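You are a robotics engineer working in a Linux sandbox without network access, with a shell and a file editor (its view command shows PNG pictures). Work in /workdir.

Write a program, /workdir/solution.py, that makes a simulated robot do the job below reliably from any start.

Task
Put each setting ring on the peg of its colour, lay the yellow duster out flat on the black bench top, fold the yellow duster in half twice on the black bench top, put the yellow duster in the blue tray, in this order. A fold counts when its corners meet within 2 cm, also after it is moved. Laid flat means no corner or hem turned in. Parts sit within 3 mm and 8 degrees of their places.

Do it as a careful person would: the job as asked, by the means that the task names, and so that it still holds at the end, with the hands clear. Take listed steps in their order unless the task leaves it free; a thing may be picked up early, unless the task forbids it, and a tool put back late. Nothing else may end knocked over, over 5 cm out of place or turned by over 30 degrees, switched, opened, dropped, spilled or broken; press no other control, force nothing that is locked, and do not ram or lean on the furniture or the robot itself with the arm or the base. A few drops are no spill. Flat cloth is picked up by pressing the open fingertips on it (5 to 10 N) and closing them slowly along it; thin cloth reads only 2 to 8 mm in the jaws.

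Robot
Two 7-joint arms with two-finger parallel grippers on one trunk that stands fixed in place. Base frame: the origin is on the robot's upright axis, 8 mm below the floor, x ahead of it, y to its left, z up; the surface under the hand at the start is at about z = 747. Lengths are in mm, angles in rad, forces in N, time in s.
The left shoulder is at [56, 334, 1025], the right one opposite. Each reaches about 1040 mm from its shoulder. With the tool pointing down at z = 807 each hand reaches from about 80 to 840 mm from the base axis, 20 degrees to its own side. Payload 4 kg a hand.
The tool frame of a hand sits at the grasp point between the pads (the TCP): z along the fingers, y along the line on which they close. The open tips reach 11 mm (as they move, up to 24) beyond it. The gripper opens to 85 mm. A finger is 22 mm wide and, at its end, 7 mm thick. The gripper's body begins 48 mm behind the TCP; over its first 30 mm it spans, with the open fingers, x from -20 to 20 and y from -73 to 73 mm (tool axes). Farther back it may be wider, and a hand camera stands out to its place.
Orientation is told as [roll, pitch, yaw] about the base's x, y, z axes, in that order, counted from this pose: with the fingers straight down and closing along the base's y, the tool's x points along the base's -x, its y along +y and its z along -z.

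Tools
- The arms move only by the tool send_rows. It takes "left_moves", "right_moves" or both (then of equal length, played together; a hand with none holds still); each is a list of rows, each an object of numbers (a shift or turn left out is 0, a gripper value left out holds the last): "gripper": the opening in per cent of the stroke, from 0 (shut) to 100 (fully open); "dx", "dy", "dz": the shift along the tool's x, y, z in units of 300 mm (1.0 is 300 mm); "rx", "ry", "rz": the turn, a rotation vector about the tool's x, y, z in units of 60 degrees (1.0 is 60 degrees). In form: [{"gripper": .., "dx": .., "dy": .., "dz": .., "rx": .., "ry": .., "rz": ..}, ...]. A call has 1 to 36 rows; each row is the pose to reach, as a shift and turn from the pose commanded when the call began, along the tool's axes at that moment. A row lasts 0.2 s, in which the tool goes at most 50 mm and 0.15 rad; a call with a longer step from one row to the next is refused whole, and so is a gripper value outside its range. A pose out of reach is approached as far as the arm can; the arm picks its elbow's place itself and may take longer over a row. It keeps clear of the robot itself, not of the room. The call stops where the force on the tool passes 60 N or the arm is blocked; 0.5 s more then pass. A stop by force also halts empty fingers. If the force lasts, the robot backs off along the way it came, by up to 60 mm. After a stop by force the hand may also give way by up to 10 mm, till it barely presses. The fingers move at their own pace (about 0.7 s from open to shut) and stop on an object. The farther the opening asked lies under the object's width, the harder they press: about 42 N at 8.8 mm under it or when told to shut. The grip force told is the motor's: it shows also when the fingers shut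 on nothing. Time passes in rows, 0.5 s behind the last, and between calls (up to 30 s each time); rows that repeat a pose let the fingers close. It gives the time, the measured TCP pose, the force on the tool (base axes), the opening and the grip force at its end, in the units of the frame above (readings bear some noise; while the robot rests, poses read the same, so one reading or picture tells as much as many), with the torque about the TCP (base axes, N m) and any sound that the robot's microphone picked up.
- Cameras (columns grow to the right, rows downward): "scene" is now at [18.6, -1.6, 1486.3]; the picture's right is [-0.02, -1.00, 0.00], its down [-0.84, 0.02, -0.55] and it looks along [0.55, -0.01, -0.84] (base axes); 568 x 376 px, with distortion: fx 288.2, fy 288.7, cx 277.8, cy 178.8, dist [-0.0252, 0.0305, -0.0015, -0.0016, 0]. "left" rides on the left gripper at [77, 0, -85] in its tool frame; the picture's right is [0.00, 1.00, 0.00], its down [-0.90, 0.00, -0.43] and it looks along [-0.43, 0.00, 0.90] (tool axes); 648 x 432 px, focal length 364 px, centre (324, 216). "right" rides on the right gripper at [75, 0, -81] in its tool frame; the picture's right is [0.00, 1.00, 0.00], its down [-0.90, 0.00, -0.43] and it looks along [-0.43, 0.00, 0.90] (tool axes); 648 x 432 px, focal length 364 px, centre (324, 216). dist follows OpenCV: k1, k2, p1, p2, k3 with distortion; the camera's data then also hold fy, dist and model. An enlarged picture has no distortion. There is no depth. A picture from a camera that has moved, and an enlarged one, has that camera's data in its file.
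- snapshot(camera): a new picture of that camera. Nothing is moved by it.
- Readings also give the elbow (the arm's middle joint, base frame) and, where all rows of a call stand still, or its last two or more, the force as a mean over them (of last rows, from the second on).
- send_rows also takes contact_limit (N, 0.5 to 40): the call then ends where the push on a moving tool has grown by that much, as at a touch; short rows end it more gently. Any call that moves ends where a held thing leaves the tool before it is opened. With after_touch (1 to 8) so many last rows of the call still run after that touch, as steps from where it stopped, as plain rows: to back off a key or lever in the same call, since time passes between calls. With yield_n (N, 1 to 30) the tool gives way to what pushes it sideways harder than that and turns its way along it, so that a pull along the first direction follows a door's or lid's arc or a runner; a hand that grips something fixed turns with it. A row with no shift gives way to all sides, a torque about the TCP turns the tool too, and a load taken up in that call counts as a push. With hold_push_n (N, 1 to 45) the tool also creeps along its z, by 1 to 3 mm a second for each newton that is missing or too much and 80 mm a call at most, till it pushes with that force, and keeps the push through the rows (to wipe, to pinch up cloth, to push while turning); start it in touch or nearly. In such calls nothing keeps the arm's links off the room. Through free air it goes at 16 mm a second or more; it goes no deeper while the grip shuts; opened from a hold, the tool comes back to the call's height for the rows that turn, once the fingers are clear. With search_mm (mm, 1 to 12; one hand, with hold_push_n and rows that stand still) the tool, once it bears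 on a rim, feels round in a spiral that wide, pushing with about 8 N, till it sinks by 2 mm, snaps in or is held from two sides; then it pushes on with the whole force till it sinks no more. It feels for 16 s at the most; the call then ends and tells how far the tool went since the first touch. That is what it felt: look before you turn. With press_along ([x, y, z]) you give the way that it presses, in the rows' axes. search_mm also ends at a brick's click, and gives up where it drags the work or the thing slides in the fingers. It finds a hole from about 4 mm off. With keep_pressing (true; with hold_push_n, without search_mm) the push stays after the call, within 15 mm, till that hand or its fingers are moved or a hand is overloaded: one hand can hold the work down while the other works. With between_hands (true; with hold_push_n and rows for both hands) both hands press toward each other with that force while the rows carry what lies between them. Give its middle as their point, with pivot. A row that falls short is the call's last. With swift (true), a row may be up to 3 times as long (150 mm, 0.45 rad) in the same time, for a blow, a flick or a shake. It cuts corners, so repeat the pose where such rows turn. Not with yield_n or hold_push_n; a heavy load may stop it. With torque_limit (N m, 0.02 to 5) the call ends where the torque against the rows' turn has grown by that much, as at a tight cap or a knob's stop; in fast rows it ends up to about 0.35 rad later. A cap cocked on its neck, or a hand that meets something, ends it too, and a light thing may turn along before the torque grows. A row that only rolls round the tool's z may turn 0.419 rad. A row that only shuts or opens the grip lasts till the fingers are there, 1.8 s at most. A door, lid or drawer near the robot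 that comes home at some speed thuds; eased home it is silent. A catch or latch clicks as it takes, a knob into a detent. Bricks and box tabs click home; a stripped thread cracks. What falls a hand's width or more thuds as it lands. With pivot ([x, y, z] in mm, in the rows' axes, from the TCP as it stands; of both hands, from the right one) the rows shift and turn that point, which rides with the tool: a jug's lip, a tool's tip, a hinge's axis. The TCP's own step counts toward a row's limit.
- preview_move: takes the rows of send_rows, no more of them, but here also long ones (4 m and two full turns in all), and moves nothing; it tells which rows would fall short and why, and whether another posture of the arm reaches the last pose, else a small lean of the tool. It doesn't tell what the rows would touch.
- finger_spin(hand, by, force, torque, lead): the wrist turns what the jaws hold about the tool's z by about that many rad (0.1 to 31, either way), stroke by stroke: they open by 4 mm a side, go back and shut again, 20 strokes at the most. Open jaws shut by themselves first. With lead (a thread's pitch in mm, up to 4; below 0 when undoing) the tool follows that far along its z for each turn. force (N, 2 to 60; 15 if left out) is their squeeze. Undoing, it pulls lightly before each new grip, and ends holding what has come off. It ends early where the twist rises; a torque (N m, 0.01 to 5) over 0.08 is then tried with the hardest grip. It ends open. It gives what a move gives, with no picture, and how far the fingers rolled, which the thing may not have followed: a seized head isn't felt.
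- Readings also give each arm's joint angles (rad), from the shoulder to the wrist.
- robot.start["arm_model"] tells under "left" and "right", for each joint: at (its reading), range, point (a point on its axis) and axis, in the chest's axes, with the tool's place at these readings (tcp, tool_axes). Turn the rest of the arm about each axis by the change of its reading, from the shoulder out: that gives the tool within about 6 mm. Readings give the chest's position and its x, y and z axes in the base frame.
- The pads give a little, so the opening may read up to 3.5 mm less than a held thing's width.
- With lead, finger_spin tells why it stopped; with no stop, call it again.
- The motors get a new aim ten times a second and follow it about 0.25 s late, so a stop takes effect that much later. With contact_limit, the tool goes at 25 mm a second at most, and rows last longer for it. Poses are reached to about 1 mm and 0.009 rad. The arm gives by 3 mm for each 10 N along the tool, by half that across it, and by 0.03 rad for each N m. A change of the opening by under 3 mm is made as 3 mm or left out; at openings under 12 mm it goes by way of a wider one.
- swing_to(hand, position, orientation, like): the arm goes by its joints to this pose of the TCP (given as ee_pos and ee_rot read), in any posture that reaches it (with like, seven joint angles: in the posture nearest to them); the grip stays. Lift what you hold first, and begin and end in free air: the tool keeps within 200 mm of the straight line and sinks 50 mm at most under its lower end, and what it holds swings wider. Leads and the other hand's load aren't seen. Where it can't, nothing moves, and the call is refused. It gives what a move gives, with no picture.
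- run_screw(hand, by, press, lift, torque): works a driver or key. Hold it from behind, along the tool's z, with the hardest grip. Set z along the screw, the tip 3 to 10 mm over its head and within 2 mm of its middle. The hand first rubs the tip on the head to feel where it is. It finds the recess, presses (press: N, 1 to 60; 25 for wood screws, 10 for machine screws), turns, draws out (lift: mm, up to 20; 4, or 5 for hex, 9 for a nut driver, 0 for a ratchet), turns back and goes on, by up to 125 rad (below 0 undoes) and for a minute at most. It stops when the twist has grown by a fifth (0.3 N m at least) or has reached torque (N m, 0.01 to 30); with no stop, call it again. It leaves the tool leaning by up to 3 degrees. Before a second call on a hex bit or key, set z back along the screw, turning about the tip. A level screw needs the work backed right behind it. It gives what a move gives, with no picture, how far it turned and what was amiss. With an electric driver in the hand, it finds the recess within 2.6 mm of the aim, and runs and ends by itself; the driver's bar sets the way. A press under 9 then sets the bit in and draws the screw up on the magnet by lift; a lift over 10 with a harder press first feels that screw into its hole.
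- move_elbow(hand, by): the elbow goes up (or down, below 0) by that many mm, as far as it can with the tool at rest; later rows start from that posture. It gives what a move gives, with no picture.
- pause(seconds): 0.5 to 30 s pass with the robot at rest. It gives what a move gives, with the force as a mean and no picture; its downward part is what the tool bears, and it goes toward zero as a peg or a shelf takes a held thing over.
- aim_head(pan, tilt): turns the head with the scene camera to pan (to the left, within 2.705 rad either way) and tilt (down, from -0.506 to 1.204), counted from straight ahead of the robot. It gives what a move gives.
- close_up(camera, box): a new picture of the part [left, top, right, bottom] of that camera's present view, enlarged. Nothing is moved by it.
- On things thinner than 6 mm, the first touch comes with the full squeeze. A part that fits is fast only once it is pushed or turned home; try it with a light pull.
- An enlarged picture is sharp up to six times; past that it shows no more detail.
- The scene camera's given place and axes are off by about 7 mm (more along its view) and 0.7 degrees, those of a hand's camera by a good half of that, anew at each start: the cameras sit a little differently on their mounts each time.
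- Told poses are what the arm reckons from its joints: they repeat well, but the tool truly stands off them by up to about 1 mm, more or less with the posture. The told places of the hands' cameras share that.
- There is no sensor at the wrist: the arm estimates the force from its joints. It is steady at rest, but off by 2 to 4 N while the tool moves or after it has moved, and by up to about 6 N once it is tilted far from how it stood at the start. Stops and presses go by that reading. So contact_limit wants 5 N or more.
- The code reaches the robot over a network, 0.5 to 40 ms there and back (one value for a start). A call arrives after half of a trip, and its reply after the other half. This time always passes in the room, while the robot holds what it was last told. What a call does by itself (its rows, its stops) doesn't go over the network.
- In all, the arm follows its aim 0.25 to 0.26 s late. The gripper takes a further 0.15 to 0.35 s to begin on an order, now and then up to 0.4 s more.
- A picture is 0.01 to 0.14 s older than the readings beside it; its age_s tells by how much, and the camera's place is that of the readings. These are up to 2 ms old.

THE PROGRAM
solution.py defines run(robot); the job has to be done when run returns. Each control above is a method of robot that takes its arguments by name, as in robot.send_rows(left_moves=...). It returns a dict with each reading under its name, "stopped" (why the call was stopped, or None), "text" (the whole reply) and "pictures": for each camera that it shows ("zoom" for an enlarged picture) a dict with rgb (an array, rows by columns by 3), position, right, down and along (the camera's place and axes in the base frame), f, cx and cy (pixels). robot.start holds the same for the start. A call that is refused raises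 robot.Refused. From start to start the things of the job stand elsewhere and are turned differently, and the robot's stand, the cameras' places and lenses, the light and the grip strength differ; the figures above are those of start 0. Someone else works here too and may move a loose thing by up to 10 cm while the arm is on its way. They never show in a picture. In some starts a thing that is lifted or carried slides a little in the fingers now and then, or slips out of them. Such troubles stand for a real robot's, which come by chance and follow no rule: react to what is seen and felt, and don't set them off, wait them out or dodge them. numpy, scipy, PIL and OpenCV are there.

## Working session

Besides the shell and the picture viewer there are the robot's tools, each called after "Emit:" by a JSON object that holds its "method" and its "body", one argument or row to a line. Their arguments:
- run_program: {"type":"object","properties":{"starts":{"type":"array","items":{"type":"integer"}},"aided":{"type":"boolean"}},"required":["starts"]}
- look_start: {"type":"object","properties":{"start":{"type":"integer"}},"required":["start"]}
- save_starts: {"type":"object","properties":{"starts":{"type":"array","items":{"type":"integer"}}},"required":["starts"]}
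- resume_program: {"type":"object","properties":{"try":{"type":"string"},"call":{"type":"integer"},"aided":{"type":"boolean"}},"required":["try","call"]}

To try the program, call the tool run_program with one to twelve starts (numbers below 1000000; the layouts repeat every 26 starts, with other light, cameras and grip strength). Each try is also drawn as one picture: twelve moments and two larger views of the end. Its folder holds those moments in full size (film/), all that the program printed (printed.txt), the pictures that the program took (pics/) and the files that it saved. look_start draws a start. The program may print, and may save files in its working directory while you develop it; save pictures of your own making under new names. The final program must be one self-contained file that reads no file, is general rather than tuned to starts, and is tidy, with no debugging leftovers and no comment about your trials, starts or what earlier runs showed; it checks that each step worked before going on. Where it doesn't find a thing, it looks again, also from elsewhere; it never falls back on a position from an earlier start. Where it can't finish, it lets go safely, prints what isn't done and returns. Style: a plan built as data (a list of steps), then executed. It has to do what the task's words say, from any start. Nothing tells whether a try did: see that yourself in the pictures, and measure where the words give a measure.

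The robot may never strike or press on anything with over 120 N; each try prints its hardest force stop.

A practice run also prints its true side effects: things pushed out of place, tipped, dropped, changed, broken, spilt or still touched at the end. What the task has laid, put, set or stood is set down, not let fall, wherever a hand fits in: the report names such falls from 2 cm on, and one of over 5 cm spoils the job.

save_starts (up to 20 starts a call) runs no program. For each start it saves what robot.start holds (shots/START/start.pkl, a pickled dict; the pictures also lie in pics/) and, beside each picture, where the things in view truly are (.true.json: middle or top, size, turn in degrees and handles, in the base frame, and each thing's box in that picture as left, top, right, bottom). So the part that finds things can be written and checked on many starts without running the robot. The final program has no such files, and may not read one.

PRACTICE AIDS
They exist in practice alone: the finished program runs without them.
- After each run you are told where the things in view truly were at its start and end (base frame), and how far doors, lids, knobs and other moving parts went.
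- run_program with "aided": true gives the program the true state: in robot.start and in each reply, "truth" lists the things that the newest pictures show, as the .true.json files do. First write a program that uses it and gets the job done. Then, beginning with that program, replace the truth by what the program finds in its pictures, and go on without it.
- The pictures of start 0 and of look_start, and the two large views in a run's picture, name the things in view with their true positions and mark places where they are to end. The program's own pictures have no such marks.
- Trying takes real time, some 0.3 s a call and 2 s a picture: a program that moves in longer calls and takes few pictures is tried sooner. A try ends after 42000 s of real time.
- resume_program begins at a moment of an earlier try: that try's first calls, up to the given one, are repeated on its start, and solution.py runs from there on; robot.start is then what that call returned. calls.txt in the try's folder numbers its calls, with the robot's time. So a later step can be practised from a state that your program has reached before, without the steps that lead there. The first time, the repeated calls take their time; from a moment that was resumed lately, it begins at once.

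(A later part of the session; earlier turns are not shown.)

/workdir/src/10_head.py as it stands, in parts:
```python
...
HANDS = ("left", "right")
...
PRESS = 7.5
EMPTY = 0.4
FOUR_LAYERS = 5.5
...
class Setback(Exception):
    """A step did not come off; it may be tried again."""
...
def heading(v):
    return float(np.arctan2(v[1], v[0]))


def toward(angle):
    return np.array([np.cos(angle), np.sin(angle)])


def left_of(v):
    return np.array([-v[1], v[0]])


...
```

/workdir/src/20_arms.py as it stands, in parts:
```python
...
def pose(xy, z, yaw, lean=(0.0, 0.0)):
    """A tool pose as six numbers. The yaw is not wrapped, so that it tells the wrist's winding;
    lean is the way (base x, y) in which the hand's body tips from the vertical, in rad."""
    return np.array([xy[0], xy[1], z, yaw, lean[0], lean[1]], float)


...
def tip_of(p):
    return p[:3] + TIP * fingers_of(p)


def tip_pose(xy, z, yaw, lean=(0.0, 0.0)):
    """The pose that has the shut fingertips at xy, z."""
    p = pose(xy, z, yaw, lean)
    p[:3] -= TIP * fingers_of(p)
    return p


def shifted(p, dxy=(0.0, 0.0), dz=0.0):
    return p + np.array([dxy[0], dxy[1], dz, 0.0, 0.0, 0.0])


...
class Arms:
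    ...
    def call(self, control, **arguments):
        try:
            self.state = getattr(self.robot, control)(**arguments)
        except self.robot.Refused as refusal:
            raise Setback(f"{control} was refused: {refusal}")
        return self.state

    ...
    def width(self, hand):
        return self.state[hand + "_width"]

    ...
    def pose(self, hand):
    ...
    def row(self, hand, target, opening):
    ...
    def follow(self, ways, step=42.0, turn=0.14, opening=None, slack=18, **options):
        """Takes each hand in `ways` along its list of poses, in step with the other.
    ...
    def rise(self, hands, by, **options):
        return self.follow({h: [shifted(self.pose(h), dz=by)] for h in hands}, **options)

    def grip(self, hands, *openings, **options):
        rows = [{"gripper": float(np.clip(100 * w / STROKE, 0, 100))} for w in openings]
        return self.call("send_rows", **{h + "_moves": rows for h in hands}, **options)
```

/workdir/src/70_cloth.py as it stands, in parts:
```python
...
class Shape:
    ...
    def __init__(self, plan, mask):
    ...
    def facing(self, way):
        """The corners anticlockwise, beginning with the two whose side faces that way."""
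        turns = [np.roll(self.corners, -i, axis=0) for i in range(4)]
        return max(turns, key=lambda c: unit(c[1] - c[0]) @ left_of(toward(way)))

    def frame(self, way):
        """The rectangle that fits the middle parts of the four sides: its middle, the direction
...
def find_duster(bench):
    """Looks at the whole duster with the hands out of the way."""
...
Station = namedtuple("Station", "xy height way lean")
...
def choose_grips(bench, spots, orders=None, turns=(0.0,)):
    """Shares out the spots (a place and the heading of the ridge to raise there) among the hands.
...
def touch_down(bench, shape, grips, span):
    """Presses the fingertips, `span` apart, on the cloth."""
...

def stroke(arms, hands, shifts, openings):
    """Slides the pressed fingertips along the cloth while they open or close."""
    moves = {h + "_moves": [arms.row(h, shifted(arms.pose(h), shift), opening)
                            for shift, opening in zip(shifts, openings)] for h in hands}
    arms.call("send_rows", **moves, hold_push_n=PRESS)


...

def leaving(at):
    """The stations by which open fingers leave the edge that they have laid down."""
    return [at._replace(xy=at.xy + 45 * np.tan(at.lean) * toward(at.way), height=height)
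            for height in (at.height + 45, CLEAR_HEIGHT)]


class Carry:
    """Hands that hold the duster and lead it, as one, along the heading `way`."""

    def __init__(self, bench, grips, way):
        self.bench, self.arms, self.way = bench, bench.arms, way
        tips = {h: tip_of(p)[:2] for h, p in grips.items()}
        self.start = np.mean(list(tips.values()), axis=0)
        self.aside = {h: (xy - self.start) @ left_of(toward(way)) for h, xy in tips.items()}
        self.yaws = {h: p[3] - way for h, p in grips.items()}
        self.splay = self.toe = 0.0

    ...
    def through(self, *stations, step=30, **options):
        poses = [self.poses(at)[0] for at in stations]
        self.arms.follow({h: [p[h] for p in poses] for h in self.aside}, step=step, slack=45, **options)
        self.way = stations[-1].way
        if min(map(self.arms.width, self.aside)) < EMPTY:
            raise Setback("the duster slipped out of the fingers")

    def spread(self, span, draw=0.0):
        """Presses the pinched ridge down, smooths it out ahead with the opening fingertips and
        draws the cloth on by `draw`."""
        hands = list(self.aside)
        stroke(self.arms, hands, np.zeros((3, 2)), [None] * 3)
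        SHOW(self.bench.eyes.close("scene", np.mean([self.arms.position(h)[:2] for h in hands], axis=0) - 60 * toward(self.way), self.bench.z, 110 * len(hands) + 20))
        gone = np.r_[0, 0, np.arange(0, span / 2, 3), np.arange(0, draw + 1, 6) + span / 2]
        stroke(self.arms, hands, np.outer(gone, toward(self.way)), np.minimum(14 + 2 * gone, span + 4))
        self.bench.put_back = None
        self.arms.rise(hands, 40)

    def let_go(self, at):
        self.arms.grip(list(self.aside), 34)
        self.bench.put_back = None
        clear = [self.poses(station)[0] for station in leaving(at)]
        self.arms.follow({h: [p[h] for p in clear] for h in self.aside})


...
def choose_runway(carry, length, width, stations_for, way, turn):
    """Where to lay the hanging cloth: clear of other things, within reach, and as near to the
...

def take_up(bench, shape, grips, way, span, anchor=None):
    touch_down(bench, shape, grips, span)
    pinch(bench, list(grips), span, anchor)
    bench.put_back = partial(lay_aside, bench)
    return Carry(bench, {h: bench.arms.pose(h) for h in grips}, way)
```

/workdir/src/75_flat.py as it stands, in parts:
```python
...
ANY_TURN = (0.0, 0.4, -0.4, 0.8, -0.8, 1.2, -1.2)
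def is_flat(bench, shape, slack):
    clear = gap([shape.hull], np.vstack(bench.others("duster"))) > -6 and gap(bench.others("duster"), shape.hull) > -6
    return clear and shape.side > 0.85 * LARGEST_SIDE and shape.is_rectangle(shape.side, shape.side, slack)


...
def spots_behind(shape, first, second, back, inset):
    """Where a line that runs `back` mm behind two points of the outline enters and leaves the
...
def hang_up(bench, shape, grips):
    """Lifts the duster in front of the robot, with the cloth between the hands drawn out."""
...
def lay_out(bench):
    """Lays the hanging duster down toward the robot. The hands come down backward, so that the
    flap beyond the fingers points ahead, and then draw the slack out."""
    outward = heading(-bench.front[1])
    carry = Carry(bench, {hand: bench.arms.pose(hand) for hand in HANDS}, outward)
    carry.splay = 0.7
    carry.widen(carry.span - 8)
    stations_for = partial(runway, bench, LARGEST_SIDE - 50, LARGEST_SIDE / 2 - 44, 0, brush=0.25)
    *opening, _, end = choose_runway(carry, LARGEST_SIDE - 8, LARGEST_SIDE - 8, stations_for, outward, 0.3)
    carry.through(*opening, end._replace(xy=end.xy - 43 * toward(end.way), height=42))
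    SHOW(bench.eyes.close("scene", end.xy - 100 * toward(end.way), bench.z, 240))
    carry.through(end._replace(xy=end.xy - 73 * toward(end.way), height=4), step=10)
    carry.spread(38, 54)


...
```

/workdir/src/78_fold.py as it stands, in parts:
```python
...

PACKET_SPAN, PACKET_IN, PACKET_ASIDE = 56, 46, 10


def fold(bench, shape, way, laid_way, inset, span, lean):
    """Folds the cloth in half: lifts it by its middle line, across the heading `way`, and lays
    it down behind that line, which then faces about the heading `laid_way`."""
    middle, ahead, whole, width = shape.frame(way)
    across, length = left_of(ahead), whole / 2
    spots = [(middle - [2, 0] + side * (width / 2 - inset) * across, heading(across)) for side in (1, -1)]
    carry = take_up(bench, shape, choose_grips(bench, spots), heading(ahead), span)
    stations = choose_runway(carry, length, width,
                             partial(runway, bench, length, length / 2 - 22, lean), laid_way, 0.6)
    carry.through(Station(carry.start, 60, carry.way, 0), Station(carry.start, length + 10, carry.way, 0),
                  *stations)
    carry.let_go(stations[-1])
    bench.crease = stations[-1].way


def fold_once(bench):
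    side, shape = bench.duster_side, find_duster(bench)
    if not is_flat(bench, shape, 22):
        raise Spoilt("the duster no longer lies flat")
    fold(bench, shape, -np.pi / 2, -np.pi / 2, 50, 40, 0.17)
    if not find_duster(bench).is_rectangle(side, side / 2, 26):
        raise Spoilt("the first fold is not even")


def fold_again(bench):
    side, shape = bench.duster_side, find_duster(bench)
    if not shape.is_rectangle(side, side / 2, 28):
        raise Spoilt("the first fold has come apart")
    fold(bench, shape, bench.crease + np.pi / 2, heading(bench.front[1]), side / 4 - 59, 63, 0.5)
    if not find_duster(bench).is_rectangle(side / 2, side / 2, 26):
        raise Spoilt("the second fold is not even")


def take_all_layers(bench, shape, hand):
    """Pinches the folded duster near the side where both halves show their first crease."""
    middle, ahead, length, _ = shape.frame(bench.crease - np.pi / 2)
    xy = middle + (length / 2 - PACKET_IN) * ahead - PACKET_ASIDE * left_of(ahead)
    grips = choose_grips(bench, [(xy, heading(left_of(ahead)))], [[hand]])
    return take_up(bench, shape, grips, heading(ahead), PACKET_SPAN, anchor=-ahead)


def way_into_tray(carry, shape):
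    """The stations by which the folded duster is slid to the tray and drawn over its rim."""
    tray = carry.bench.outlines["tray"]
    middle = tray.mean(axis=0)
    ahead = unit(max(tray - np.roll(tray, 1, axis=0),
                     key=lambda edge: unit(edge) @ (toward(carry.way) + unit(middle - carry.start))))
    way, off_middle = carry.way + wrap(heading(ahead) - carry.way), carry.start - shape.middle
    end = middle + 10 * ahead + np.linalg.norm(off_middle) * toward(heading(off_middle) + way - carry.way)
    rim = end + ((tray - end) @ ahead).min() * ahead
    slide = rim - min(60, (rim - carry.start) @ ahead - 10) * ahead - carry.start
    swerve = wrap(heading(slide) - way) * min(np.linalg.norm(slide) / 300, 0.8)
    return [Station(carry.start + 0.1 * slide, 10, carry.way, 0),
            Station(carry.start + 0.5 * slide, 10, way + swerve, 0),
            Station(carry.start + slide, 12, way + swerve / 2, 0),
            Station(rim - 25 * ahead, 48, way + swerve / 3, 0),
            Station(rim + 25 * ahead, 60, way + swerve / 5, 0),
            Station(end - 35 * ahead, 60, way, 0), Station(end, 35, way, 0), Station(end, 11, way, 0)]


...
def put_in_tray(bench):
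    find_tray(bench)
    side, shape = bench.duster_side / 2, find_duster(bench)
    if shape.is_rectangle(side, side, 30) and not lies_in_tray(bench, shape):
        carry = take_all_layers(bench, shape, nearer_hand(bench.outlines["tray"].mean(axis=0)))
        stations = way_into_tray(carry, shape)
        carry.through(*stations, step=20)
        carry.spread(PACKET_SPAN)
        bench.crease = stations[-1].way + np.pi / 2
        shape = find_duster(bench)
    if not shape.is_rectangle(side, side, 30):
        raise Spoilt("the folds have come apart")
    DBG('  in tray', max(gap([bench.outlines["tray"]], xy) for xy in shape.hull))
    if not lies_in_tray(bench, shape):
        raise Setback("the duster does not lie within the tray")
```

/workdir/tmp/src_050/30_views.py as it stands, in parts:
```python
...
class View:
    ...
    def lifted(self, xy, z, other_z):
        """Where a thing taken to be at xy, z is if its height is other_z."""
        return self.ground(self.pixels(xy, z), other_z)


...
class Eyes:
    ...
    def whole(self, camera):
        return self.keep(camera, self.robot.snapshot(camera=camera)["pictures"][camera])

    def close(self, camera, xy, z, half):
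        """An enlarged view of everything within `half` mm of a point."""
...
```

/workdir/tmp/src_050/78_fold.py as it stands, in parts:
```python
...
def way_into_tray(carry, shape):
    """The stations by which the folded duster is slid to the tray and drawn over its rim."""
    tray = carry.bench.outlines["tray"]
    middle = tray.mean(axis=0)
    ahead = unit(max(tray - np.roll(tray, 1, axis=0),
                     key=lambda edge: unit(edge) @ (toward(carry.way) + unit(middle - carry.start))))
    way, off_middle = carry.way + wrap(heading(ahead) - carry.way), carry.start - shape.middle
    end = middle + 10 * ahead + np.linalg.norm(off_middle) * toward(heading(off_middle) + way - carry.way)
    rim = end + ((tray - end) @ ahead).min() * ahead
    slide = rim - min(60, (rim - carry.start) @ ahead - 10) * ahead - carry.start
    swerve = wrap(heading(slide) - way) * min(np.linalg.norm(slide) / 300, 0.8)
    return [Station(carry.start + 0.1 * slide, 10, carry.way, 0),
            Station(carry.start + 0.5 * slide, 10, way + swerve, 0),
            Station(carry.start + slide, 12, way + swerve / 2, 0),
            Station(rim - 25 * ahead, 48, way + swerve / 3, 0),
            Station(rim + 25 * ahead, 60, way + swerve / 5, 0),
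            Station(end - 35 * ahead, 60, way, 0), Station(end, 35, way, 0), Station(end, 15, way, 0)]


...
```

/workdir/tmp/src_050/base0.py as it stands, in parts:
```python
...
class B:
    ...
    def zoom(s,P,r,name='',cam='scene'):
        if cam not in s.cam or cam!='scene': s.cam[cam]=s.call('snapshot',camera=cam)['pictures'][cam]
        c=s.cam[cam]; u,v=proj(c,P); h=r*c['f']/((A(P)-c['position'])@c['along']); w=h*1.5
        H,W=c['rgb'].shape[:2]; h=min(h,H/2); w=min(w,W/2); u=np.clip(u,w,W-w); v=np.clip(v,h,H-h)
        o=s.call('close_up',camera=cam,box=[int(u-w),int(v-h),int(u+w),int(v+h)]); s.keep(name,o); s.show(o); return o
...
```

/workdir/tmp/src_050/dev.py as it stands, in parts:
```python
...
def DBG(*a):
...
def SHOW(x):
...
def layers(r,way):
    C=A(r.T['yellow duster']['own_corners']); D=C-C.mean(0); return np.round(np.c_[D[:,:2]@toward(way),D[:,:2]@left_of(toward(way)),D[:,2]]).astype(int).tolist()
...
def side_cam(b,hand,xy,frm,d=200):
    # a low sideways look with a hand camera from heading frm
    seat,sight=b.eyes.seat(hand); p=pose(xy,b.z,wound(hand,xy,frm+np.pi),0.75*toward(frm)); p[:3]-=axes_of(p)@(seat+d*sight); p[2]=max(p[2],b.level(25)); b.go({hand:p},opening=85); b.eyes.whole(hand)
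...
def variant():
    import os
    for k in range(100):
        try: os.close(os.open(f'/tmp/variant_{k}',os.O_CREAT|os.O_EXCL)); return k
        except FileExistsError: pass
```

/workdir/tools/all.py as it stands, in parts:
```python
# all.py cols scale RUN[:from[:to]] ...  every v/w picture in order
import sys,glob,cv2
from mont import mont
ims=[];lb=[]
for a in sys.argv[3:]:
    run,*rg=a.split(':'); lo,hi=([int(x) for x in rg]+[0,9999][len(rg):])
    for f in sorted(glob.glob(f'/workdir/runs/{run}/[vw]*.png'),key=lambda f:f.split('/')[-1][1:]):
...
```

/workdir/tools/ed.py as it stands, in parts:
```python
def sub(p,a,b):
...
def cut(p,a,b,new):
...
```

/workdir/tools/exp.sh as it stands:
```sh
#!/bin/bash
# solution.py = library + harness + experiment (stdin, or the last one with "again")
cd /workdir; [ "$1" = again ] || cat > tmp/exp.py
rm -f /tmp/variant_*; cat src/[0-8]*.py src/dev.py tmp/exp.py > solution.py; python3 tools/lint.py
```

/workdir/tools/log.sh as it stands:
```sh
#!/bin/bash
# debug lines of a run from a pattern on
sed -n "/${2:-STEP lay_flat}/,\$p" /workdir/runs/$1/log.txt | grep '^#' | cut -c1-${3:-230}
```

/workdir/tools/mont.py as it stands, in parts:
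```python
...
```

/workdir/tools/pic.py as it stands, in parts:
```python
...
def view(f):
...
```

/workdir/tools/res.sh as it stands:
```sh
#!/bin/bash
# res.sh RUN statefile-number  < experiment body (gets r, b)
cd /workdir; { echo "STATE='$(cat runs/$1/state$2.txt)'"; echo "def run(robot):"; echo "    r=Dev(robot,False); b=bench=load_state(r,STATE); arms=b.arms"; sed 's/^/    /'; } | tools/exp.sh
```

View /workdir/tmp/a.png

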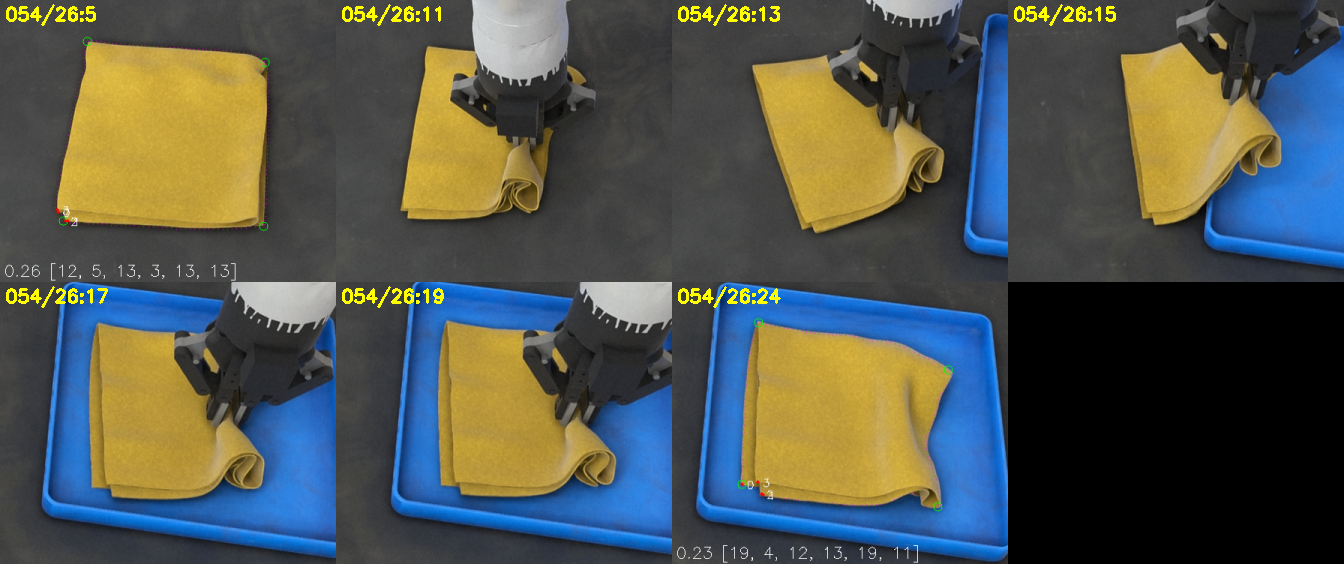

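```bash
cd /workdir && export PYTHONPATH=$PYTHONPATH:tools && python3 tools/folds.py 050_start33 050_start34 050_start41 050_start28; for s in 33 34 41 28; do echo $s; sed -n '/STEP put the duster/,/STEP [sl]/p' runs/050_start$s/log.txt | grep -A2 ' pinch ' | grep -oE 'pinch .*|^>> [0-9]+ send_ [0-9]+|w[0-9.]+ e' | tr '\n' ' '; echo; done
```

```text
050_start33 | L#161  [354,353,353,353] z[4,0,0,0] | F1#175 w[2.3,2.1] [7,5] z[4,0,0,0] | F2#189 w[3.7,8.7] [6,25,8,17,20,23] z[0,1,1,2] | T#210 w[8.5] [9,25,10,17,20,25] z[0,0,1,1]
050_start34 | L#342  [326,257,346,190] z[3,6,0,9] | L#375  [340,269,346,190] z[3,3,0,9] | L#381  [340,269,346,190] z[3,3,0,9] | L#477  [354,359,350,351] z[0,0,0,9] | F1#492 w[2.0,2.3] [8,6] z[2,1,0,0] | F2#505 w[3.3,3.3] [3,7,30,26,6,23] z[3,4,0,7] | T#527 w[8.2] [4,3,30,27,6,27] z[3,4,0,7]
050_start41 | L#145  [352,336,352,340] z[29,29,0,4] | F1#159 w[2.6,1.9] [3,6] z[1,0,0,0] | F2#173 w[3.8,5.1] [8,13,5,7,11,12] z[0,0,1,3] | T#194 w[6.4] [7,11,8,5,9,12] z[0,0,1,3]
050_start28 | L#158  [353,354,351,352] z[8,0,0,0] | F1#171 w[1.9,1.9] [6,7] z[8,0,0,0] | F2#184 w[5.5,10.1] [7,26,7,21,19,28] z[0,1,1,1] | L#321  [355,322,350,354] z[6,0,0,0] | F1#334 w[3.1,1.9] [5,9] z[7,0,1,1] | F2#347 w[4.1,3.6] [8,2,2,6,8,4] z[0,2,4,6] | T#389 w[4.1] [6,3,16,25,9,18] z[0,1,5,5] | T#406 w [6,3,16,25,9,18] z[0,1,5,5] | L#408  [6,3,16,25] z[0,1,5,5] | L#552  [355,352,355,353] z[1,0,1,5] | F1#565 w[2.9,1.9] [13,5] z[1,0,0,0] | F2#578 w[3.6,4.1] [6,3,1,5,6,4] z[0,6,4,2] | T#598 w[6.7] [36,2,3,33,35,4] z[4,3,1,0]
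33
pinch [8.5] >> 204 send_ 36 w6.0 e >> 205 send_ 4 w6.4 e 
34
pinch [8.2] >> 521 send_ 36 w7.6 e >> 522 send_ 1 w7.6 e 
41
pinch [6.4] >> 189 send_ 35 w4.8 e >> 190 send_ 1 w33.6 e 
28
pinch [2.4] >> 362 send_ 2 w2.4 e >> 363 send_ 1 w34.3 e pinch [2.9] >> 373 send_ 2 w2.9 e >> 374 send_ 1 w34.1 e pinch [3.6] >> 384 send_ 2 w3.6 e >> 385 send_ 1 w33.6 e pinch [4.1] >> 395 send_ 2 w3.6 e >> 396 send_ 1 w33.6 e pinch [6.7] >> 593 send_ 28 w5.3 e >> 594 send_ 1 w34.1 e 
```

```bash
cd /workdir && cat > tmp/body.py <<'EOF'
V=variant(); LIP,SQ,TILT=[(28,5,0.55),(34,7,0.7),(22,4,0.5)][V%3]; print('variant',V,LIP,SQ,TILT)
shape=find_duster(b); print('before',layers(r,b.crease))
middle,ahead,length,_=shape.frame(b.crease); nose=shape.plan.view.lifted(middle+length/2*ahead,shape.plan.z,b.z+9); W=LIP+14
grips=choose_grips(b,[(nose+(W/2-LIP)*ahead,heading(left_of(ahead)))],[['right']])
p=grips['right']; grips['right']=tip_pose(tip_of(p)[:2],b.z+3,p[3],0.06*ahead)
side_cam(b,'left',nose,heading(left_of(ahead)),420)
touch_down(b,shape,grips,W); Z=lambda: zoom(b,'left',nose+[0,25],80); Z()
p0=arms.pose('right')
def P(w,t):
    d=(w/2+7)*np.array([np.cos(t),np.sin(t)])-(W/2+7)*np.array([1,-0.06])
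    return tip_pose(tip_of(p0)[:2]+d[0]*ahead,tip_of(p0)[2]+d[1],p0[3],-t*ahead)
cur=(W,-0.06)
for w,t,n in ((LIP-SQ,-0.06,6),(LIP-SQ-2,TILT,7),(10,TILT,5),(5,0,7)):
    here=arms.pose('right'); off=here-P(*cur); rows=[arms.row('right',P(*x)+off,x[0] if x[0]>7 else 0) for x in np.linspace(cur,(w,t),n+1)[1:]]; cur=(w,t)
    arms.call('send_rows',right_moves=rows+rows[-1:]*2,hold_push_n=PRESS); Z(); print(arms.width('right'),tip_of(arms.pose('right'))-[0,0,b.z])
b.eyes.whole('scene'); print('pinched',arms.width('right'),layers(r,b.crease))
carry=Carry(b,{'right':arms.pose('right')},heading(ahead))
carry.through(Station(carry.start+10*ahead,35,carry.way,0.3)); Z()
carry.through(Station(carry.start-30*ahead,100,carry.way,0.3)); zoom(b,'left',nose+[-50,25],120,50); b.eyes.whole('scene'); print('up',arms.width('right'),layers(r,b.crease))
at=Station(carry.start+20*ahead,14,carry.way,0.4); carry.through(at); Z(); carry.let_go(at); find_duster(b); print('after',layers(r,b.crease),spread(r))
EOF
tools/res.sh 044_start26 053 < tmp/body.py
```

```text
(no output)
```

Emit:
{"method": "resume_program", "body": {
  "try": "044_start26",
  "call": 171,
  "aided": true
}}

```text
start 26: the program crashed; ended at 323 s after 22 calls; force stops 0; side effects: none; picture: runs/056_start26/film.png
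truly, at the start (base frame, mm): wooden peg stand middle [696.0, 267.0, 753.0], turned 75.0 degrees; white-banded setting ring middle [662.0, 455.0, 741.0], turned 118.0 degrees; blue-banded setting ring middle [471.0, 411.0, 741.0], turned -167.0 degrees; green-banded setting ring middle [348.0, 120.0, 741.0], turned -132.0 degrees; red-banded setting ring middle [406.0, 462.0, 741.0], turned -8.0 degrees; yellow duster middle [745.0, -38.0, 756.0], its own corners [[665.0, 9.0, 735.0], [665.0, -128.0, 735.0], [812.0, -10.0, 760.0], [707.0, 97.0, 735.0]], 23% lying open; black bench top top [636.0, -14.0, 734.0], turned -86.0 degrees; tray top [559.0, -272.0, 738.0], turned -99.0 degrees; brass thumb nut middle [545.0, 706.0, 742.0], turned -86.0 degrees; brass thumb nut middle [610.0, 711.0, 742.0], turned -86.0 degrees; orange rubber stop middle [480.0, 702.0, 742.0], turned -86.0 degrees; black clamp bar middle [571.0, 773.0, 739.0], turned -87.0 degrees; blue tray middle [559.0, -272.0, 746.0], turned -99.0 degrees
truly, at the end (base frame, mm): wooden peg stand middle [695.0, 266.0, 753.0], turned 75.0 degrees; white-banded setting ring middle [673.0, 185.0, 759.0], turned 145.0 degrees; blue-banded setting ring middle [686.0, 232.0, 759.0], turned -141.0 degrees; green-banded setting ring middle [701.0, 285.0, 759.0], turned -60.0 degrees; red-banded setting ring middle [716.0, 344.0, 759.0], turned 1.0 degrees; yellow duster middle [430.0, 53.0, 738.0], its own corners [[354.0, 145.0, 735.0], [347.0, 136.0, 735.0], [345.0, 137.0, 740.0], [356.0, 145.0, 738.0]], 26% lying open; black bench top top [636.0, -14.0, 734.0], turned -86.0 degrees; tray top [559.0, -272.0, 738.0], turned -99.0 degrees; blue tray middle [559.0, -272.0, 746.0], turned -99.0 degrees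; orange rubber stop middle [480.0, 702.0, 742.0], turned -86.0 degrees; brass thumb nut middle [545.0, 706.0, 742.0], turned -86.0 degrees; brass thumb nut middle [610.0, 711.0, 742.0], turned -86.0 degrees
variant 0 28 5 0.55
before [[4, 4, -2], [-4, -5, -2], [-6, -4, 3], [5, 4, 1]]
22.3 [502.2  48.2   2.1]
22.0 [498.7  47.5   4.6]
11.3 [497.4  48.    4.8]
1.2 [495.7  48.4   5. ]
pinched 1.2 [[4, 5, -2], [-4, -5, -2], [-6, -4, 3], [5, 4, 1]]
Traceback (most recent call last):
  File "solution.py", line 1902, in run
    carry.through(Station(carry.start+10*ahead,35,carry.way,0.3)); Z()
    ~~~~~~~~~~~~~^^^^^^^^^^^^^^^^^^^^^^^^^^^^^^^^^^^^^^^^^^^^^^^^
  File "solution.py", line 1408, in through
    self.arms.follow({h: [p[h] for p in poses] for h in self.aside}, step=step, slack=45, **options)
    ~~~~~~~~~~~~~~~~^^^^^^^^^^^^^^^^^^^^^^^^^^^^^^^^^^^^^^^^^^^^^^^^^^^^^^^^^^^^^^^^^^^^^^^^^^^^^^^^
  File "solution.py", line 301, in follow
    raise Setback(stopped)
<run_path>.Setback: stopped in row 3 (right hand): the held thing left the tool; the commanded pose is now the measured one
```

```bash
cd /workdir && export PYTHONPATH=$PYTHONPATH:tools && python3 tools/all.py 4 0.8 056_start26:7:32
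```

```text
(no output)
```

View /workdir/tmp/a.png

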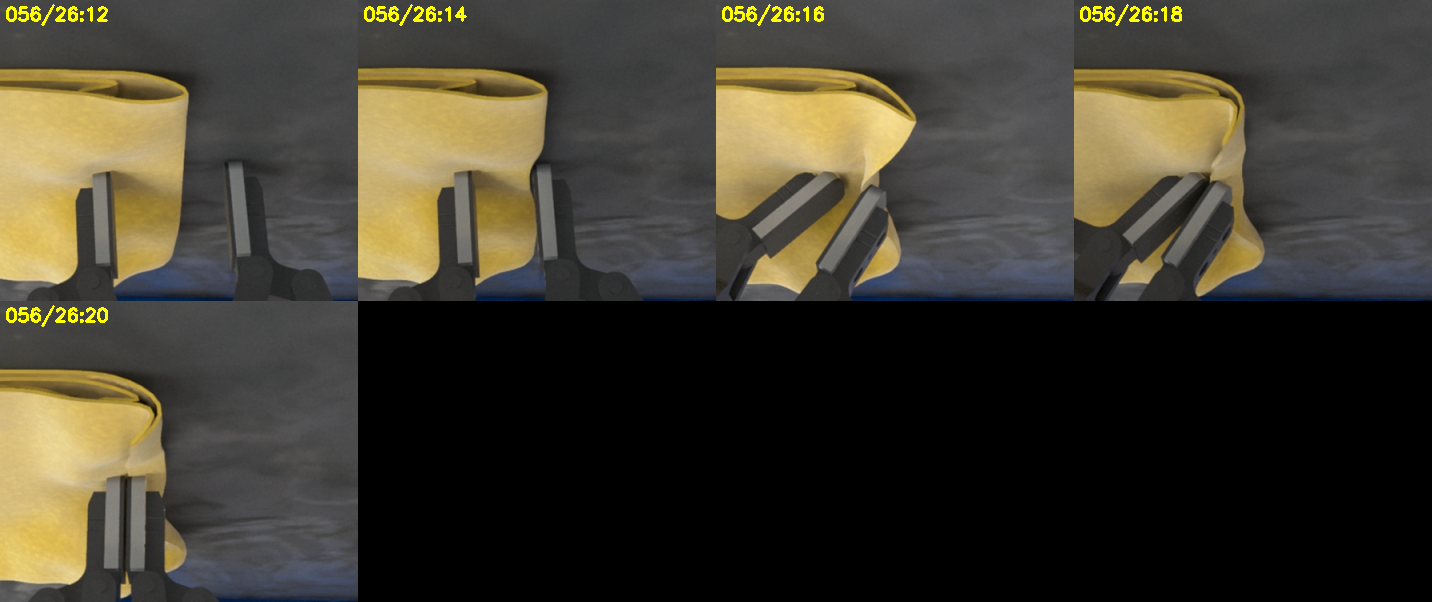

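```bash
cd /workdir && cat > tmp/body.py <<'EOF'
for LIP,TH in ((66,3.0),(66,2.0),(54,3.0),(72,3.0)):
    shape=find_duster(b); w0=b.crease-np.pi/2; print('--',LIP,TH,'before',layers(r,w0))
    middle,ahead,length,_=shape.frame(w0); nose=middle+(length/2-2)*ahead-10*left_of(ahead); W=LIP+10
    grips=choose_grips(b,[(nose+(W/2-LIP)*ahead,heading(left_of(ahead)))],[['right']])
    p=grips['right']; grips['right']=tip_pose(tip_of(p)[:2],b.z+3,p[3],TH/W*ahead)
    touch_down(b,shape,grips,W); Z=lambda: zoom(b,'scene',nose-50*ahead-[20,0],110)
    p0=arms.pose('right')
    P=lambda w: tip_pose(tip_of(p0)[:2]-(W-w)/2*ahead,b.z,p0[3],min(TH/w,0.15)*ahead)
    cur=W
    for w in (36,8):
        off=arms.pose('right')-P(cur); rows=[arms.row('right',P(x)+off,(x-3.3)*(x>8)) for x in np.linspace(cur,w,int((cur-w)/3.3)+1)]; cur=w
        arms.call('send_rows',right_moves=rows+rows[-1:]*2,hold_push_n=PRESS); Z()
    print('pinched',arms.width('right'),layers(r,w0))
    carry=Carry(b,{'right':arms.pose('right')},heading(ahead)); s=carry.start
    carry.through(Station(s+10*ahead,35,carry.way,0),Station(s,130,carry.way,0),Station(s-140*ahead,130,carry.way,0)); zoom(b,'scene',s-140*ahead,130,60); print('up',arms.width('right'),layers(r,w0))
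    carry.through(Station(s-90*ahead,85,carry.way,0),Station(s-20*ahead,25,carry.way,0),Station(s,8,carry.way,0)); print('down',arms.width('right'))
    arms.follow({'right':[shifted(arms.pose('right'),25*ahead)]},opening=60,step=7); arms.rise(['right'],60)
find_duster(b); print('after',layers(r,w0),spread(r))
EOF
tools/res.sh 044_start26 053 < tmp/body.py
```

```text
(no output)
```

Emit:
{"method": "resume_program", "body": {
  "try": "044_start26",
  "call": 171,
  "aided": true
}}

```text
start 26: the program ran to its end; ended at 400 s after 69 calls; force stops 0; side effects: none; picture: runs/057_start26/film.png
truly, at the start (base frame, mm): wooden peg stand middle [696.0, 267.0, 753.0], turned 75.0 degrees; white-banded setting ring middle [662.0, 455.0, 741.0], turned 118.0 degrees; blue-banded setting ring middle [471.0, 411.0, 741.0], turned -167.0 degrees; green-banded setting ring middle [348.0, 120.0, 741.0], turned -132.0 degrees; red-banded setting ring middle [406.0, 462.0, 741.0], turned -8.0 degrees; yellow duster middle [745.0, -38.0, 756.0], its own corners [[665.0, 9.0, 735.0], [665.0, -128.0, 735.0], [812.0, -10.0, 760.0], [707.0, 97.0, 735.0]], 23% lying open; black bench top top [636.0, -14.0, 734.0], turned -86.0 degrees; tray top [559.0, -272.0, 738.0], turned -99.0 degrees; brass thumb nut middle [545.0, 706.0, 742.0], turned -86.0 degrees; brass thumb nut middle [610.0, 711.0, 742.0], turned -86.0 degrees; orange rubber stop middle [480.0, 702.0, 742.0], turned -86.0 degrees; black clamp bar middle [571.0, 773.0, 739.0], turned -87.0 degrees; blue tray middle [559.0, -272.0, 746.0], turned -99.0 degrees
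truly, at the end (base frame, mm): wooden peg stand middle [695.0, 266.0, 753.0], turned 75.0 degrees; white-banded setting ring middle [673.0, 185.0, 759.0], turned 145.0 degrees; blue-banded setting ring middle [686.0, 232.0, 759.0], turned -141.0 degrees; green-banded setting ring middle [701.0, 285.0, 759.0], turned -60.0 degrees; red-banded setting ring middle [716.0, 344.0, 759.0], turned 1.0 degrees; yellow duster middle [425.0, 71.0, 743.0], its own corners [[445.0, 134.0, 735.0], [366.0, 114.0, 738.0], [338.0, 143.0, 735.0], [359.0, 146.0, 735.0]], 23% lying open; black bench top top [636.0, -14.0, 734.0], turned -86.0 degrees; tray top [559.0, -272.0, 738.0], turned -99.0 degrees; blue tray middle [559.0, -272.0, 746.0], turned -99.0 degrees; orange rubber stop middle [480.0, 702.0, 742.0], turned -86.0 degrees; brass thumb nut middle [347.0, 744.0, 742.0], turned -86.0 degrees
-- 66 3.0 before [[-4, 4, -2], [5, -4, -2], [4, -6, 3], [-4, 5, 1]]
pinched 8.4 [[-5, 4, -2], [4, -4, -2], [3, -6, 3], [-3, 6, 1]]
up 7.2 [[54, 26, 0], [-11, -10, 0], [-16, -15, 0], [-26, -1, 0]]
down 5.5
-- 66 2.0 before [[53, 31, 0], [2, -5, 0], [-28, -19, 0], [-27, -8, 1]]
pinched 4.9 [[50, 32, -1], [2, -2, -1], [-25, -20, -1], [-27, -10, 2]]
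up 4.9 [[15, 48, -9], [11, -9, 8], [-12, -24, -1], [-13, -16, 3]]
down 4.9
-- 54 3.0 before [[8, 68, -1], [21, -9, 2], [-14, -35, -1], [-15, -23, -1]]
pinched 8.4 [[9, 68, -1], [21, -10, 2], [-15, -36, -1], [-15, -23, -1]]
up 7.5 [[62, 52, -6], [-6, -17, 18], [-27, -25, -6], [-28, -10, -5]]
down 7.5
-- 72 3.0 before [[46, 62, -2], [2, -16, -2], [-23, -28, -2], [-25, -18, 5]]
pinched 5.5 [[37, 61, 0], [5, -11, 0], [-21, -33, 0], [-21, -17, 2]]
up 4.9 [[10, 47, -22], [20, -6, 17], [-8, -25, -1], [-22, -15, 5]]
down 4.9
after [[-2, 68, -1], [21, -10, 2], [-7, -39, -1], [-11, -18, -1]] [81, 40, 21, 86, 107, 32]
```

```bash
cd /workdir && export PYTHONPATH=$PYTHONPATH:tools && python3 tools/all.py 4 0.6 057_start26:7
```

```text
(no output)
```

View /workdir/tmp/a.png

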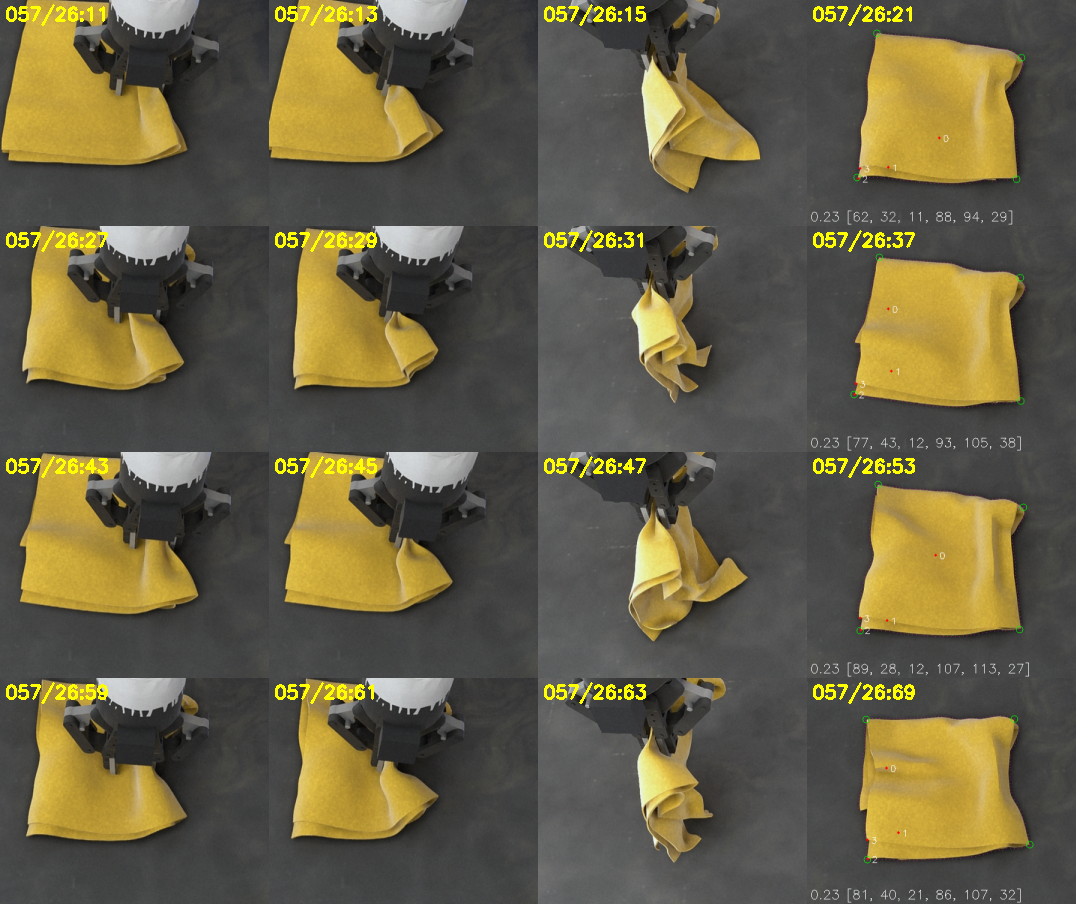

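```bash
cd /workdir && export PYTHONPATH=$PYTHONPATH:tools && cat > tmp/e1.py <<'EOF'
from ed import *
cut('70_cloth.py','def stroke(','def leaving','''def stroke(arms, hands, changes, openings):
    """Slides the pressed fingertips along the cloth while they open or close."""
    moves = {h + "_moves": [arms.row(h, arms.pose(h) + change, opening)
                            for change, opening in zip(changes, openings)] for h in hands}
    arms.call("send_rows", **moves, hold_push_n=PRESS)


def check_caught(bench, hands, least=EMPTY):
    DBG('  pinch', [bench.arms.width(h) for h in hands])
    if min(map(bench.arms.width, hands)) < least:
        bench.arms.grip(hands, 44)
        raise Setback("the fingers did not catch the cloth")
    bench.put_back = partial(lay_aside, bench)


''')
cut('70_cloth.py','def take_up',None,'''def take_up(bench, shape, grips, way, span):
    """Pinches up ridges of cloth by closing the pressed fingertips along it."""
    touch_down(bench, shape, grips, span)
    bench.arms.grip(grips, *np.arange(span, 12, -9), 0, 0, 0, hold_push_n=PRESS)
    check_caught(bench, grips)
    return Carry(bench, grips, way)
''')
sub('70_cloth.py','''    def __init__(self, bench, grips, way):
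        self.bench, self.arms, self.way = bench, bench.arms, way
''','''    def __init__(self, bench, hands, way):
        self.bench, self.arms, self.way = bench, bench.arms, way
        grips = {h: self.arms.pose(h) for h in hands}
''')
sub('75_flat.py','Carry(bench, {hand: bench.arms.pose(hand) for hand in HANDS}, outward)','Carry(bench, HANDS, outward)')
sub('70_cloth.py','stroke(self.arms, hands, np.zeros((3, 2)), [None] * 3)','self.arms.grip(hands, 0, 0, 0, hold_push_n=PRESS)')
sub('70_cloth.py','''        stroke(self.arms, hands, np.outer(gone, toward(self.way)), np.minimum(14 + 2 * gone, span + 4))
''','''        stroke(self.arms, hands, [pose(s * toward(self.way), 0, 0) for s in gone],
               np.minimum(14 + 2 * gone, span + 4))
''')
sub('78_fold.py','PACKET_SPAN, PACKET_IN, PACKET_ASIDE = 56, 46, 10\n\n\n','')
cut('78_fold.py','def fold(','def fold_once','''def take_by_middle(bench, shape, way, inset, span, thickest):
    """Pinches the cloth on its middle line across the heading `way`. A ridge that comes up
    bunched, and so too thick, is smoothed out and pinched anew."""
    for spare, narrower in enumerate((0, 8, -8, 14), -3):
        middle, ahead, _, width = shape.frame(way)
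        across = left_of(ahead)
        spots = [(middle - [2, 0] + side * (width / 2 - inset) * across, heading(across)) for side in (1, -1)]
        carry = take_up(bench, shape, choose_grips(bench, spots), heading(ahead), span - narrower)
        if not spare or max(map(bench.arms.width, HANDS)) < thickest:
            return carry
        bench.arms.grip(HANDS, *np.arange(14, span - narrower + 6, 4), hold_push_n=PRESS)
        bench.put_back = None
        shape = find_duster(bench)


def fold(bench, carry, length, width, laid_way, lean):
    """Lifts cloth by its middle line and lays it down, folded, behind that line, which then
    faces about the heading `laid_way`."""
    stations = choose_runway(carry, length, width,
                             partial(runway, bench, length, length / 2 - 22, lean), laid_way, 0.6)
    carry.through(Station(carry.start, 60, carry.way, 0), Station(carry.start, length + 10, carry.way, 0),
                  *stations)
    carry.let_go(stations[-1])
    bench.crease = carry.way


''')
sub('78_fold.py','''    fold(bench, shape, -np.pi / 2, -np.pi / 2, 50, 40, 0.17)
''','''    carry = take_by_middle(bench, shape, -np.pi / 2, 50, 40, 3.5)
    fold(bench, carry, side / 2, side, -np.pi / 2, 0.17)
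''')
sub('78_fold.py','''    fold(bench, shape, bench.crease + np.pi / 2, heading(bench.front[1]), side / 4 - 59, 63, 0.5)
''','''    carry = take_by_middle(bench, shape, bench.crease + np.pi / 2, side / 4 - 58, 63, 5.4)
    fold(bench, carry, side / 2, side / 2, heading(bench.front[1]), 0.5)
''')
cut('78_fold.py','def take_all_layers','def way_into_tray','''def take_all_layers(bench, shape, hand):
    """Pinches the folded duster at the side where both halves show their first crease: one finger
    pins it down, the other sweeps the edge in along the bench."""
    arms, span, lip = bench.arms, 64, 52
    middle, ahead, length, _ = shape.frame(bench.crease - np.pi / 2)
    xy = middle + (length / 2 - 2 - lip + span / 2) * ahead - 15 * left_of(ahead)
    grips = choose_grips(bench, [(xy, heading(left_of(ahead)))], [[hand]])
    grips = grips and {hand: tip_pose(xy, bench.z + 3, grips[hand][3], grips[hand][4:] + 4 / span * ahead)}
    touch_down(bench, shape, grips, span)
    widths = np.r_[np.arange(span, 8, -3.3), 8, 8, 8]
    stroke(arms, grips, [pose((w - span) / 2 * ahead, 0, 0, (min(4 / w, 0.2) - 4 / span) * ahead) for w in widths],
           (widths - 3.3) * (widths > 8))
    check_caught(bench, grips, FOUR_LAYERS)
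    return Carry(bench, grips, heading(ahead))


''')
sub('78_fold.py','''        carry.through(*stations, step=20)
        carry.spread(PACKET_SPAN)
''','''        carry.through(*stations[:5], step=20)
        SHOW(bench.eyes.close("scene", stations[4].xy, bench.z + 20, 170))
        carry.through(*stations[5:], step=20)
        SHOW(bench.eyes.close("scene", bench.outlines["tray"].mean(axis=0), bench.z + 20, 170))
        carry.let_go(stations[-1], 60)
''')
sub('70_cloth.py','''    def let_go(self, at):
        self.arms.grip(list(self.aside), 34)''','''    def let_go(self, at, opening=34):
        self.arms.grip(list(self.aside), opening)''')
sub('78_fold.py','Station(end, 11, way, 0)','Station(end, 15, way, 0)')
EOF
python3 tmp/e1.py && tools/res.sh 044_start26 053 <<'EOF'
put_in_tray(b); print(layers(r,b.crease-np.pi/2),spread(r))
EOF
```

```text
(no output)
```

Emit:
{"method": "resume_program", "body": {
  "try": "044_start26",
  "call": 171,
  "aided": true
}}

```text
start 26: the program ran to its end; ended at 332 s after 24 calls; force stops 0; side effects: none; picture: runs/058_start26/film.png
truly, at the start (base frame, mm): wooden peg stand middle [696.0, 267.0, 753.0], turned 75.0 degrees; white-banded setting ring middle [662.0, 455.0, 741.0], turned 118.0 degrees; blue-banded setting ring middle [471.0, 411.0, 741.0], turned -167.0 degrees; green-banded setting ring middle [348.0, 120.0, 741.0], turned -132.0 degrees; red-banded setting ring middle [406.0, 462.0, 741.0], turned -8.0 degrees; yellow duster middle [745.0, -38.0, 756.0], its own corners [[665.0, 9.0, 735.0], [665.0, -128.0, 735.0], [812.0, -10.0, 760.0], [707.0, 97.0, 735.0]], 23% lying open; black bench top top [636.0, -14.0, 734.0], turned -86.0 degrees; tray top [559.0, -272.0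, 738.0], turned -99.0 degrees; brass thumb nut middle [545.0, 706.0, 742.0], turned -86.0 degrees; brass thumb nut middle [610.0, 711.0, 742.0], turned -86.0 degrees; orange rubber stop middle [480.0, 702.0, 742.0], turned -86.0 degrees; black clamp bar middle [571.0, 773.0, 739.0], turned -87.0 degrees; blue tray middle [559.0, -272.0, 746.0], turned -99.0 degrees
truly, at the end (base frame, mm): wooden peg stand middle [695.0, 266.0, 753.0], turned 75.0 degrees; white-banded setting ring middle [673.0, 185.0, 759.0], turned 145.0 degrees; blue-banded setting ring middle [686.0, 232.0, 759.0], turned -141.0 degrees; green-banded setting ring middle [701.0, 285.0, 759.0], turned -60.0 degrees; red-banded setting ring middle [716.0, 344.0, 759.0], turned 1.0 degrees; yellow duster middle [552.0, -263.0, 743.0], its own corners [[477.0, -170.0, 739.0], [469.0, -181.0, 739.0], [468.0, -179.0, 744.0], [480.0, -174.0, 743.0]], 25% lying open; black bench top top [636.0, -14.0, 734.0], turned -86.0 degrees; tray top [559.0, -272.0, 738.0], turned -99.0 degrees; blue tray middle [559.0, -272.0, 746.0], turned -99.0 degrees; orange rubber stop middle [480.0, 702.0, 742.0], turned -86.0 degrees; brass thumb nut middle [347.0, 744.0, 742.0], turned -86.0 degrees
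[[-6, 2, -2], [6, -4, -2], [4, -5, 3], [-3, 6, 2]] [13, 5, 13, 6, 13, 13]
```

```bash
cd /workdir && ls runs/041_start26/state*; tools/log.sh 058_start26 grips; tools/res.sh 041_start26 $(ls runs/041_start26/state* | head -1 | grep -oE '[0-9]{3}.txt' | cut -c1-3) <<'EOF'
shape=find_duster(b)
carry=hang_up(b,shape,choose_grips(b,spots_behind(shape,*shape.facing(np.pi)[:2],40,11),turns=ANY_TURN)); print(carry.span)
lay_out(b); print(is_flat(b,find_duster(b),14),spread(r))
EOF
```

```text
runs/041_start26/state101.txt
runs/041_start26/state130.txt
runs/041_start26/state226.txt
runs/041_start26/state241.txt
runs/041_start26/state255.txt
#10   grips ('right', [409.5, -15.6], [176.3,  -0.2,  -3.6]) inf
#13   strayed 0.0
#15   pinch [7.2]
#24 TRUE 0.25 [13, 5, 13, 6, 13, 13] [[477, -170, 739], [469, -181, 739], [468, -179, 744], [480, -174, 743]]
#24   rect [154.5 178.4 180.7 180. ] misfit 23.72 blunt 18.52 wavy 10.42 area 1.04
#24   in tray -22.85
```

Emit:
{"method": "resume_program", "body": {
  "try": "041_start26",
  "call": 118,
  "aided": true
}}

```text
start 26: the program ran to its end; ended at 236 s after 23 calls; force stops 0; side effects: none; picture: runs/059_start26/film.png
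truly, at the start (base frame, mm): wooden peg stand middle [696.0, 267.0, 753.0], turned 75.0 degrees; white-banded setting ring middle [662.0, 455.0, 741.0], turned 118.0 degrees; blue-banded setting ring middle [471.0, 411.0, 741.0], turned -167.0 degrees; green-banded setting ring middle [348.0, 120.0, 741.0], turned -132.0 degrees; red-banded setting ring middle [406.0, 462.0, 741.0], turned -8.0 degrees; yellow duster middle [745.0, -38.0, 756.0], its own corners [[665.0, 9.0, 735.0], [665.0, -128.0, 735.0], [812.0, -10.0, 760.0], [707.0, 97.0, 735.0]], 23% lying open; black bench top top [636.0, -14.0, 734.0], turned -86.0 degrees; tray top [559.0, -272.0, 738.0], turned -99.0 degrees; brass thumb nut middle [545.0, 706.0, 742.0], turned -86.0 degrees; brass thumb nut middle [610.0, 711.0, 742.0], turned -86.0 degrees; orange rubber stop middle [480.0, 702.0, 742.0], turned -86.0 degrees; black clamp bar middle [571.0, 773.0, 739.0], turned -87.0 degrees; blue tray middle [559.0, -272.0, 746.0], turned -99.0 degrees
truly, at the end (base frame, mm): wooden peg stand middle [695.0, 266.0, 753.0], turned 75.0 degrees; white-banded setting ring middle [673.0, 185.0, 759.0], turned 145.0 degrees; blue-banded setting ring middle [686.0, 232.0, 759.0], turned -141.0 degrees; green-banded setting ring middle [701.0, 285.0, 759.0], turned -60.0 degrees; red-banded setting ring middle [716.0, 344.0, 759.0], turned 1.0 degrees; yellow duster middle [409.0, 91.0, 737.0], its own corners [[571.0, 276.0, 740.0], [584.0, -78.0, 735.0], [287.0, -92.0, 737.0], [267.0, 247.0, 735.0]], 87% lying open; black bench top top [636.0, -14.0, 734.0], turned -86.0 degrees; tray top [559.0, -272.0, 738.0], turned -99.0 degrees; blue tray middle [559.0, -272.0, 746.0], turned -99.0 degrees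; orange rubber stop middle [480.0, 702.0, 742.0], turned -86.0 degrees; brass thumb nut middle [347.0, 744.0, 742.0], turned -86.0 degrees
334.7219031046847
False [354, 297, 339, 305, 464, 453]
```

```bash
cd /workdir && export PYTHONPATH=$PYTHONPATH:tools && python3 tools/all.py 5 0.62 058_start26:14 059_start26
```

```text
(no output)
```

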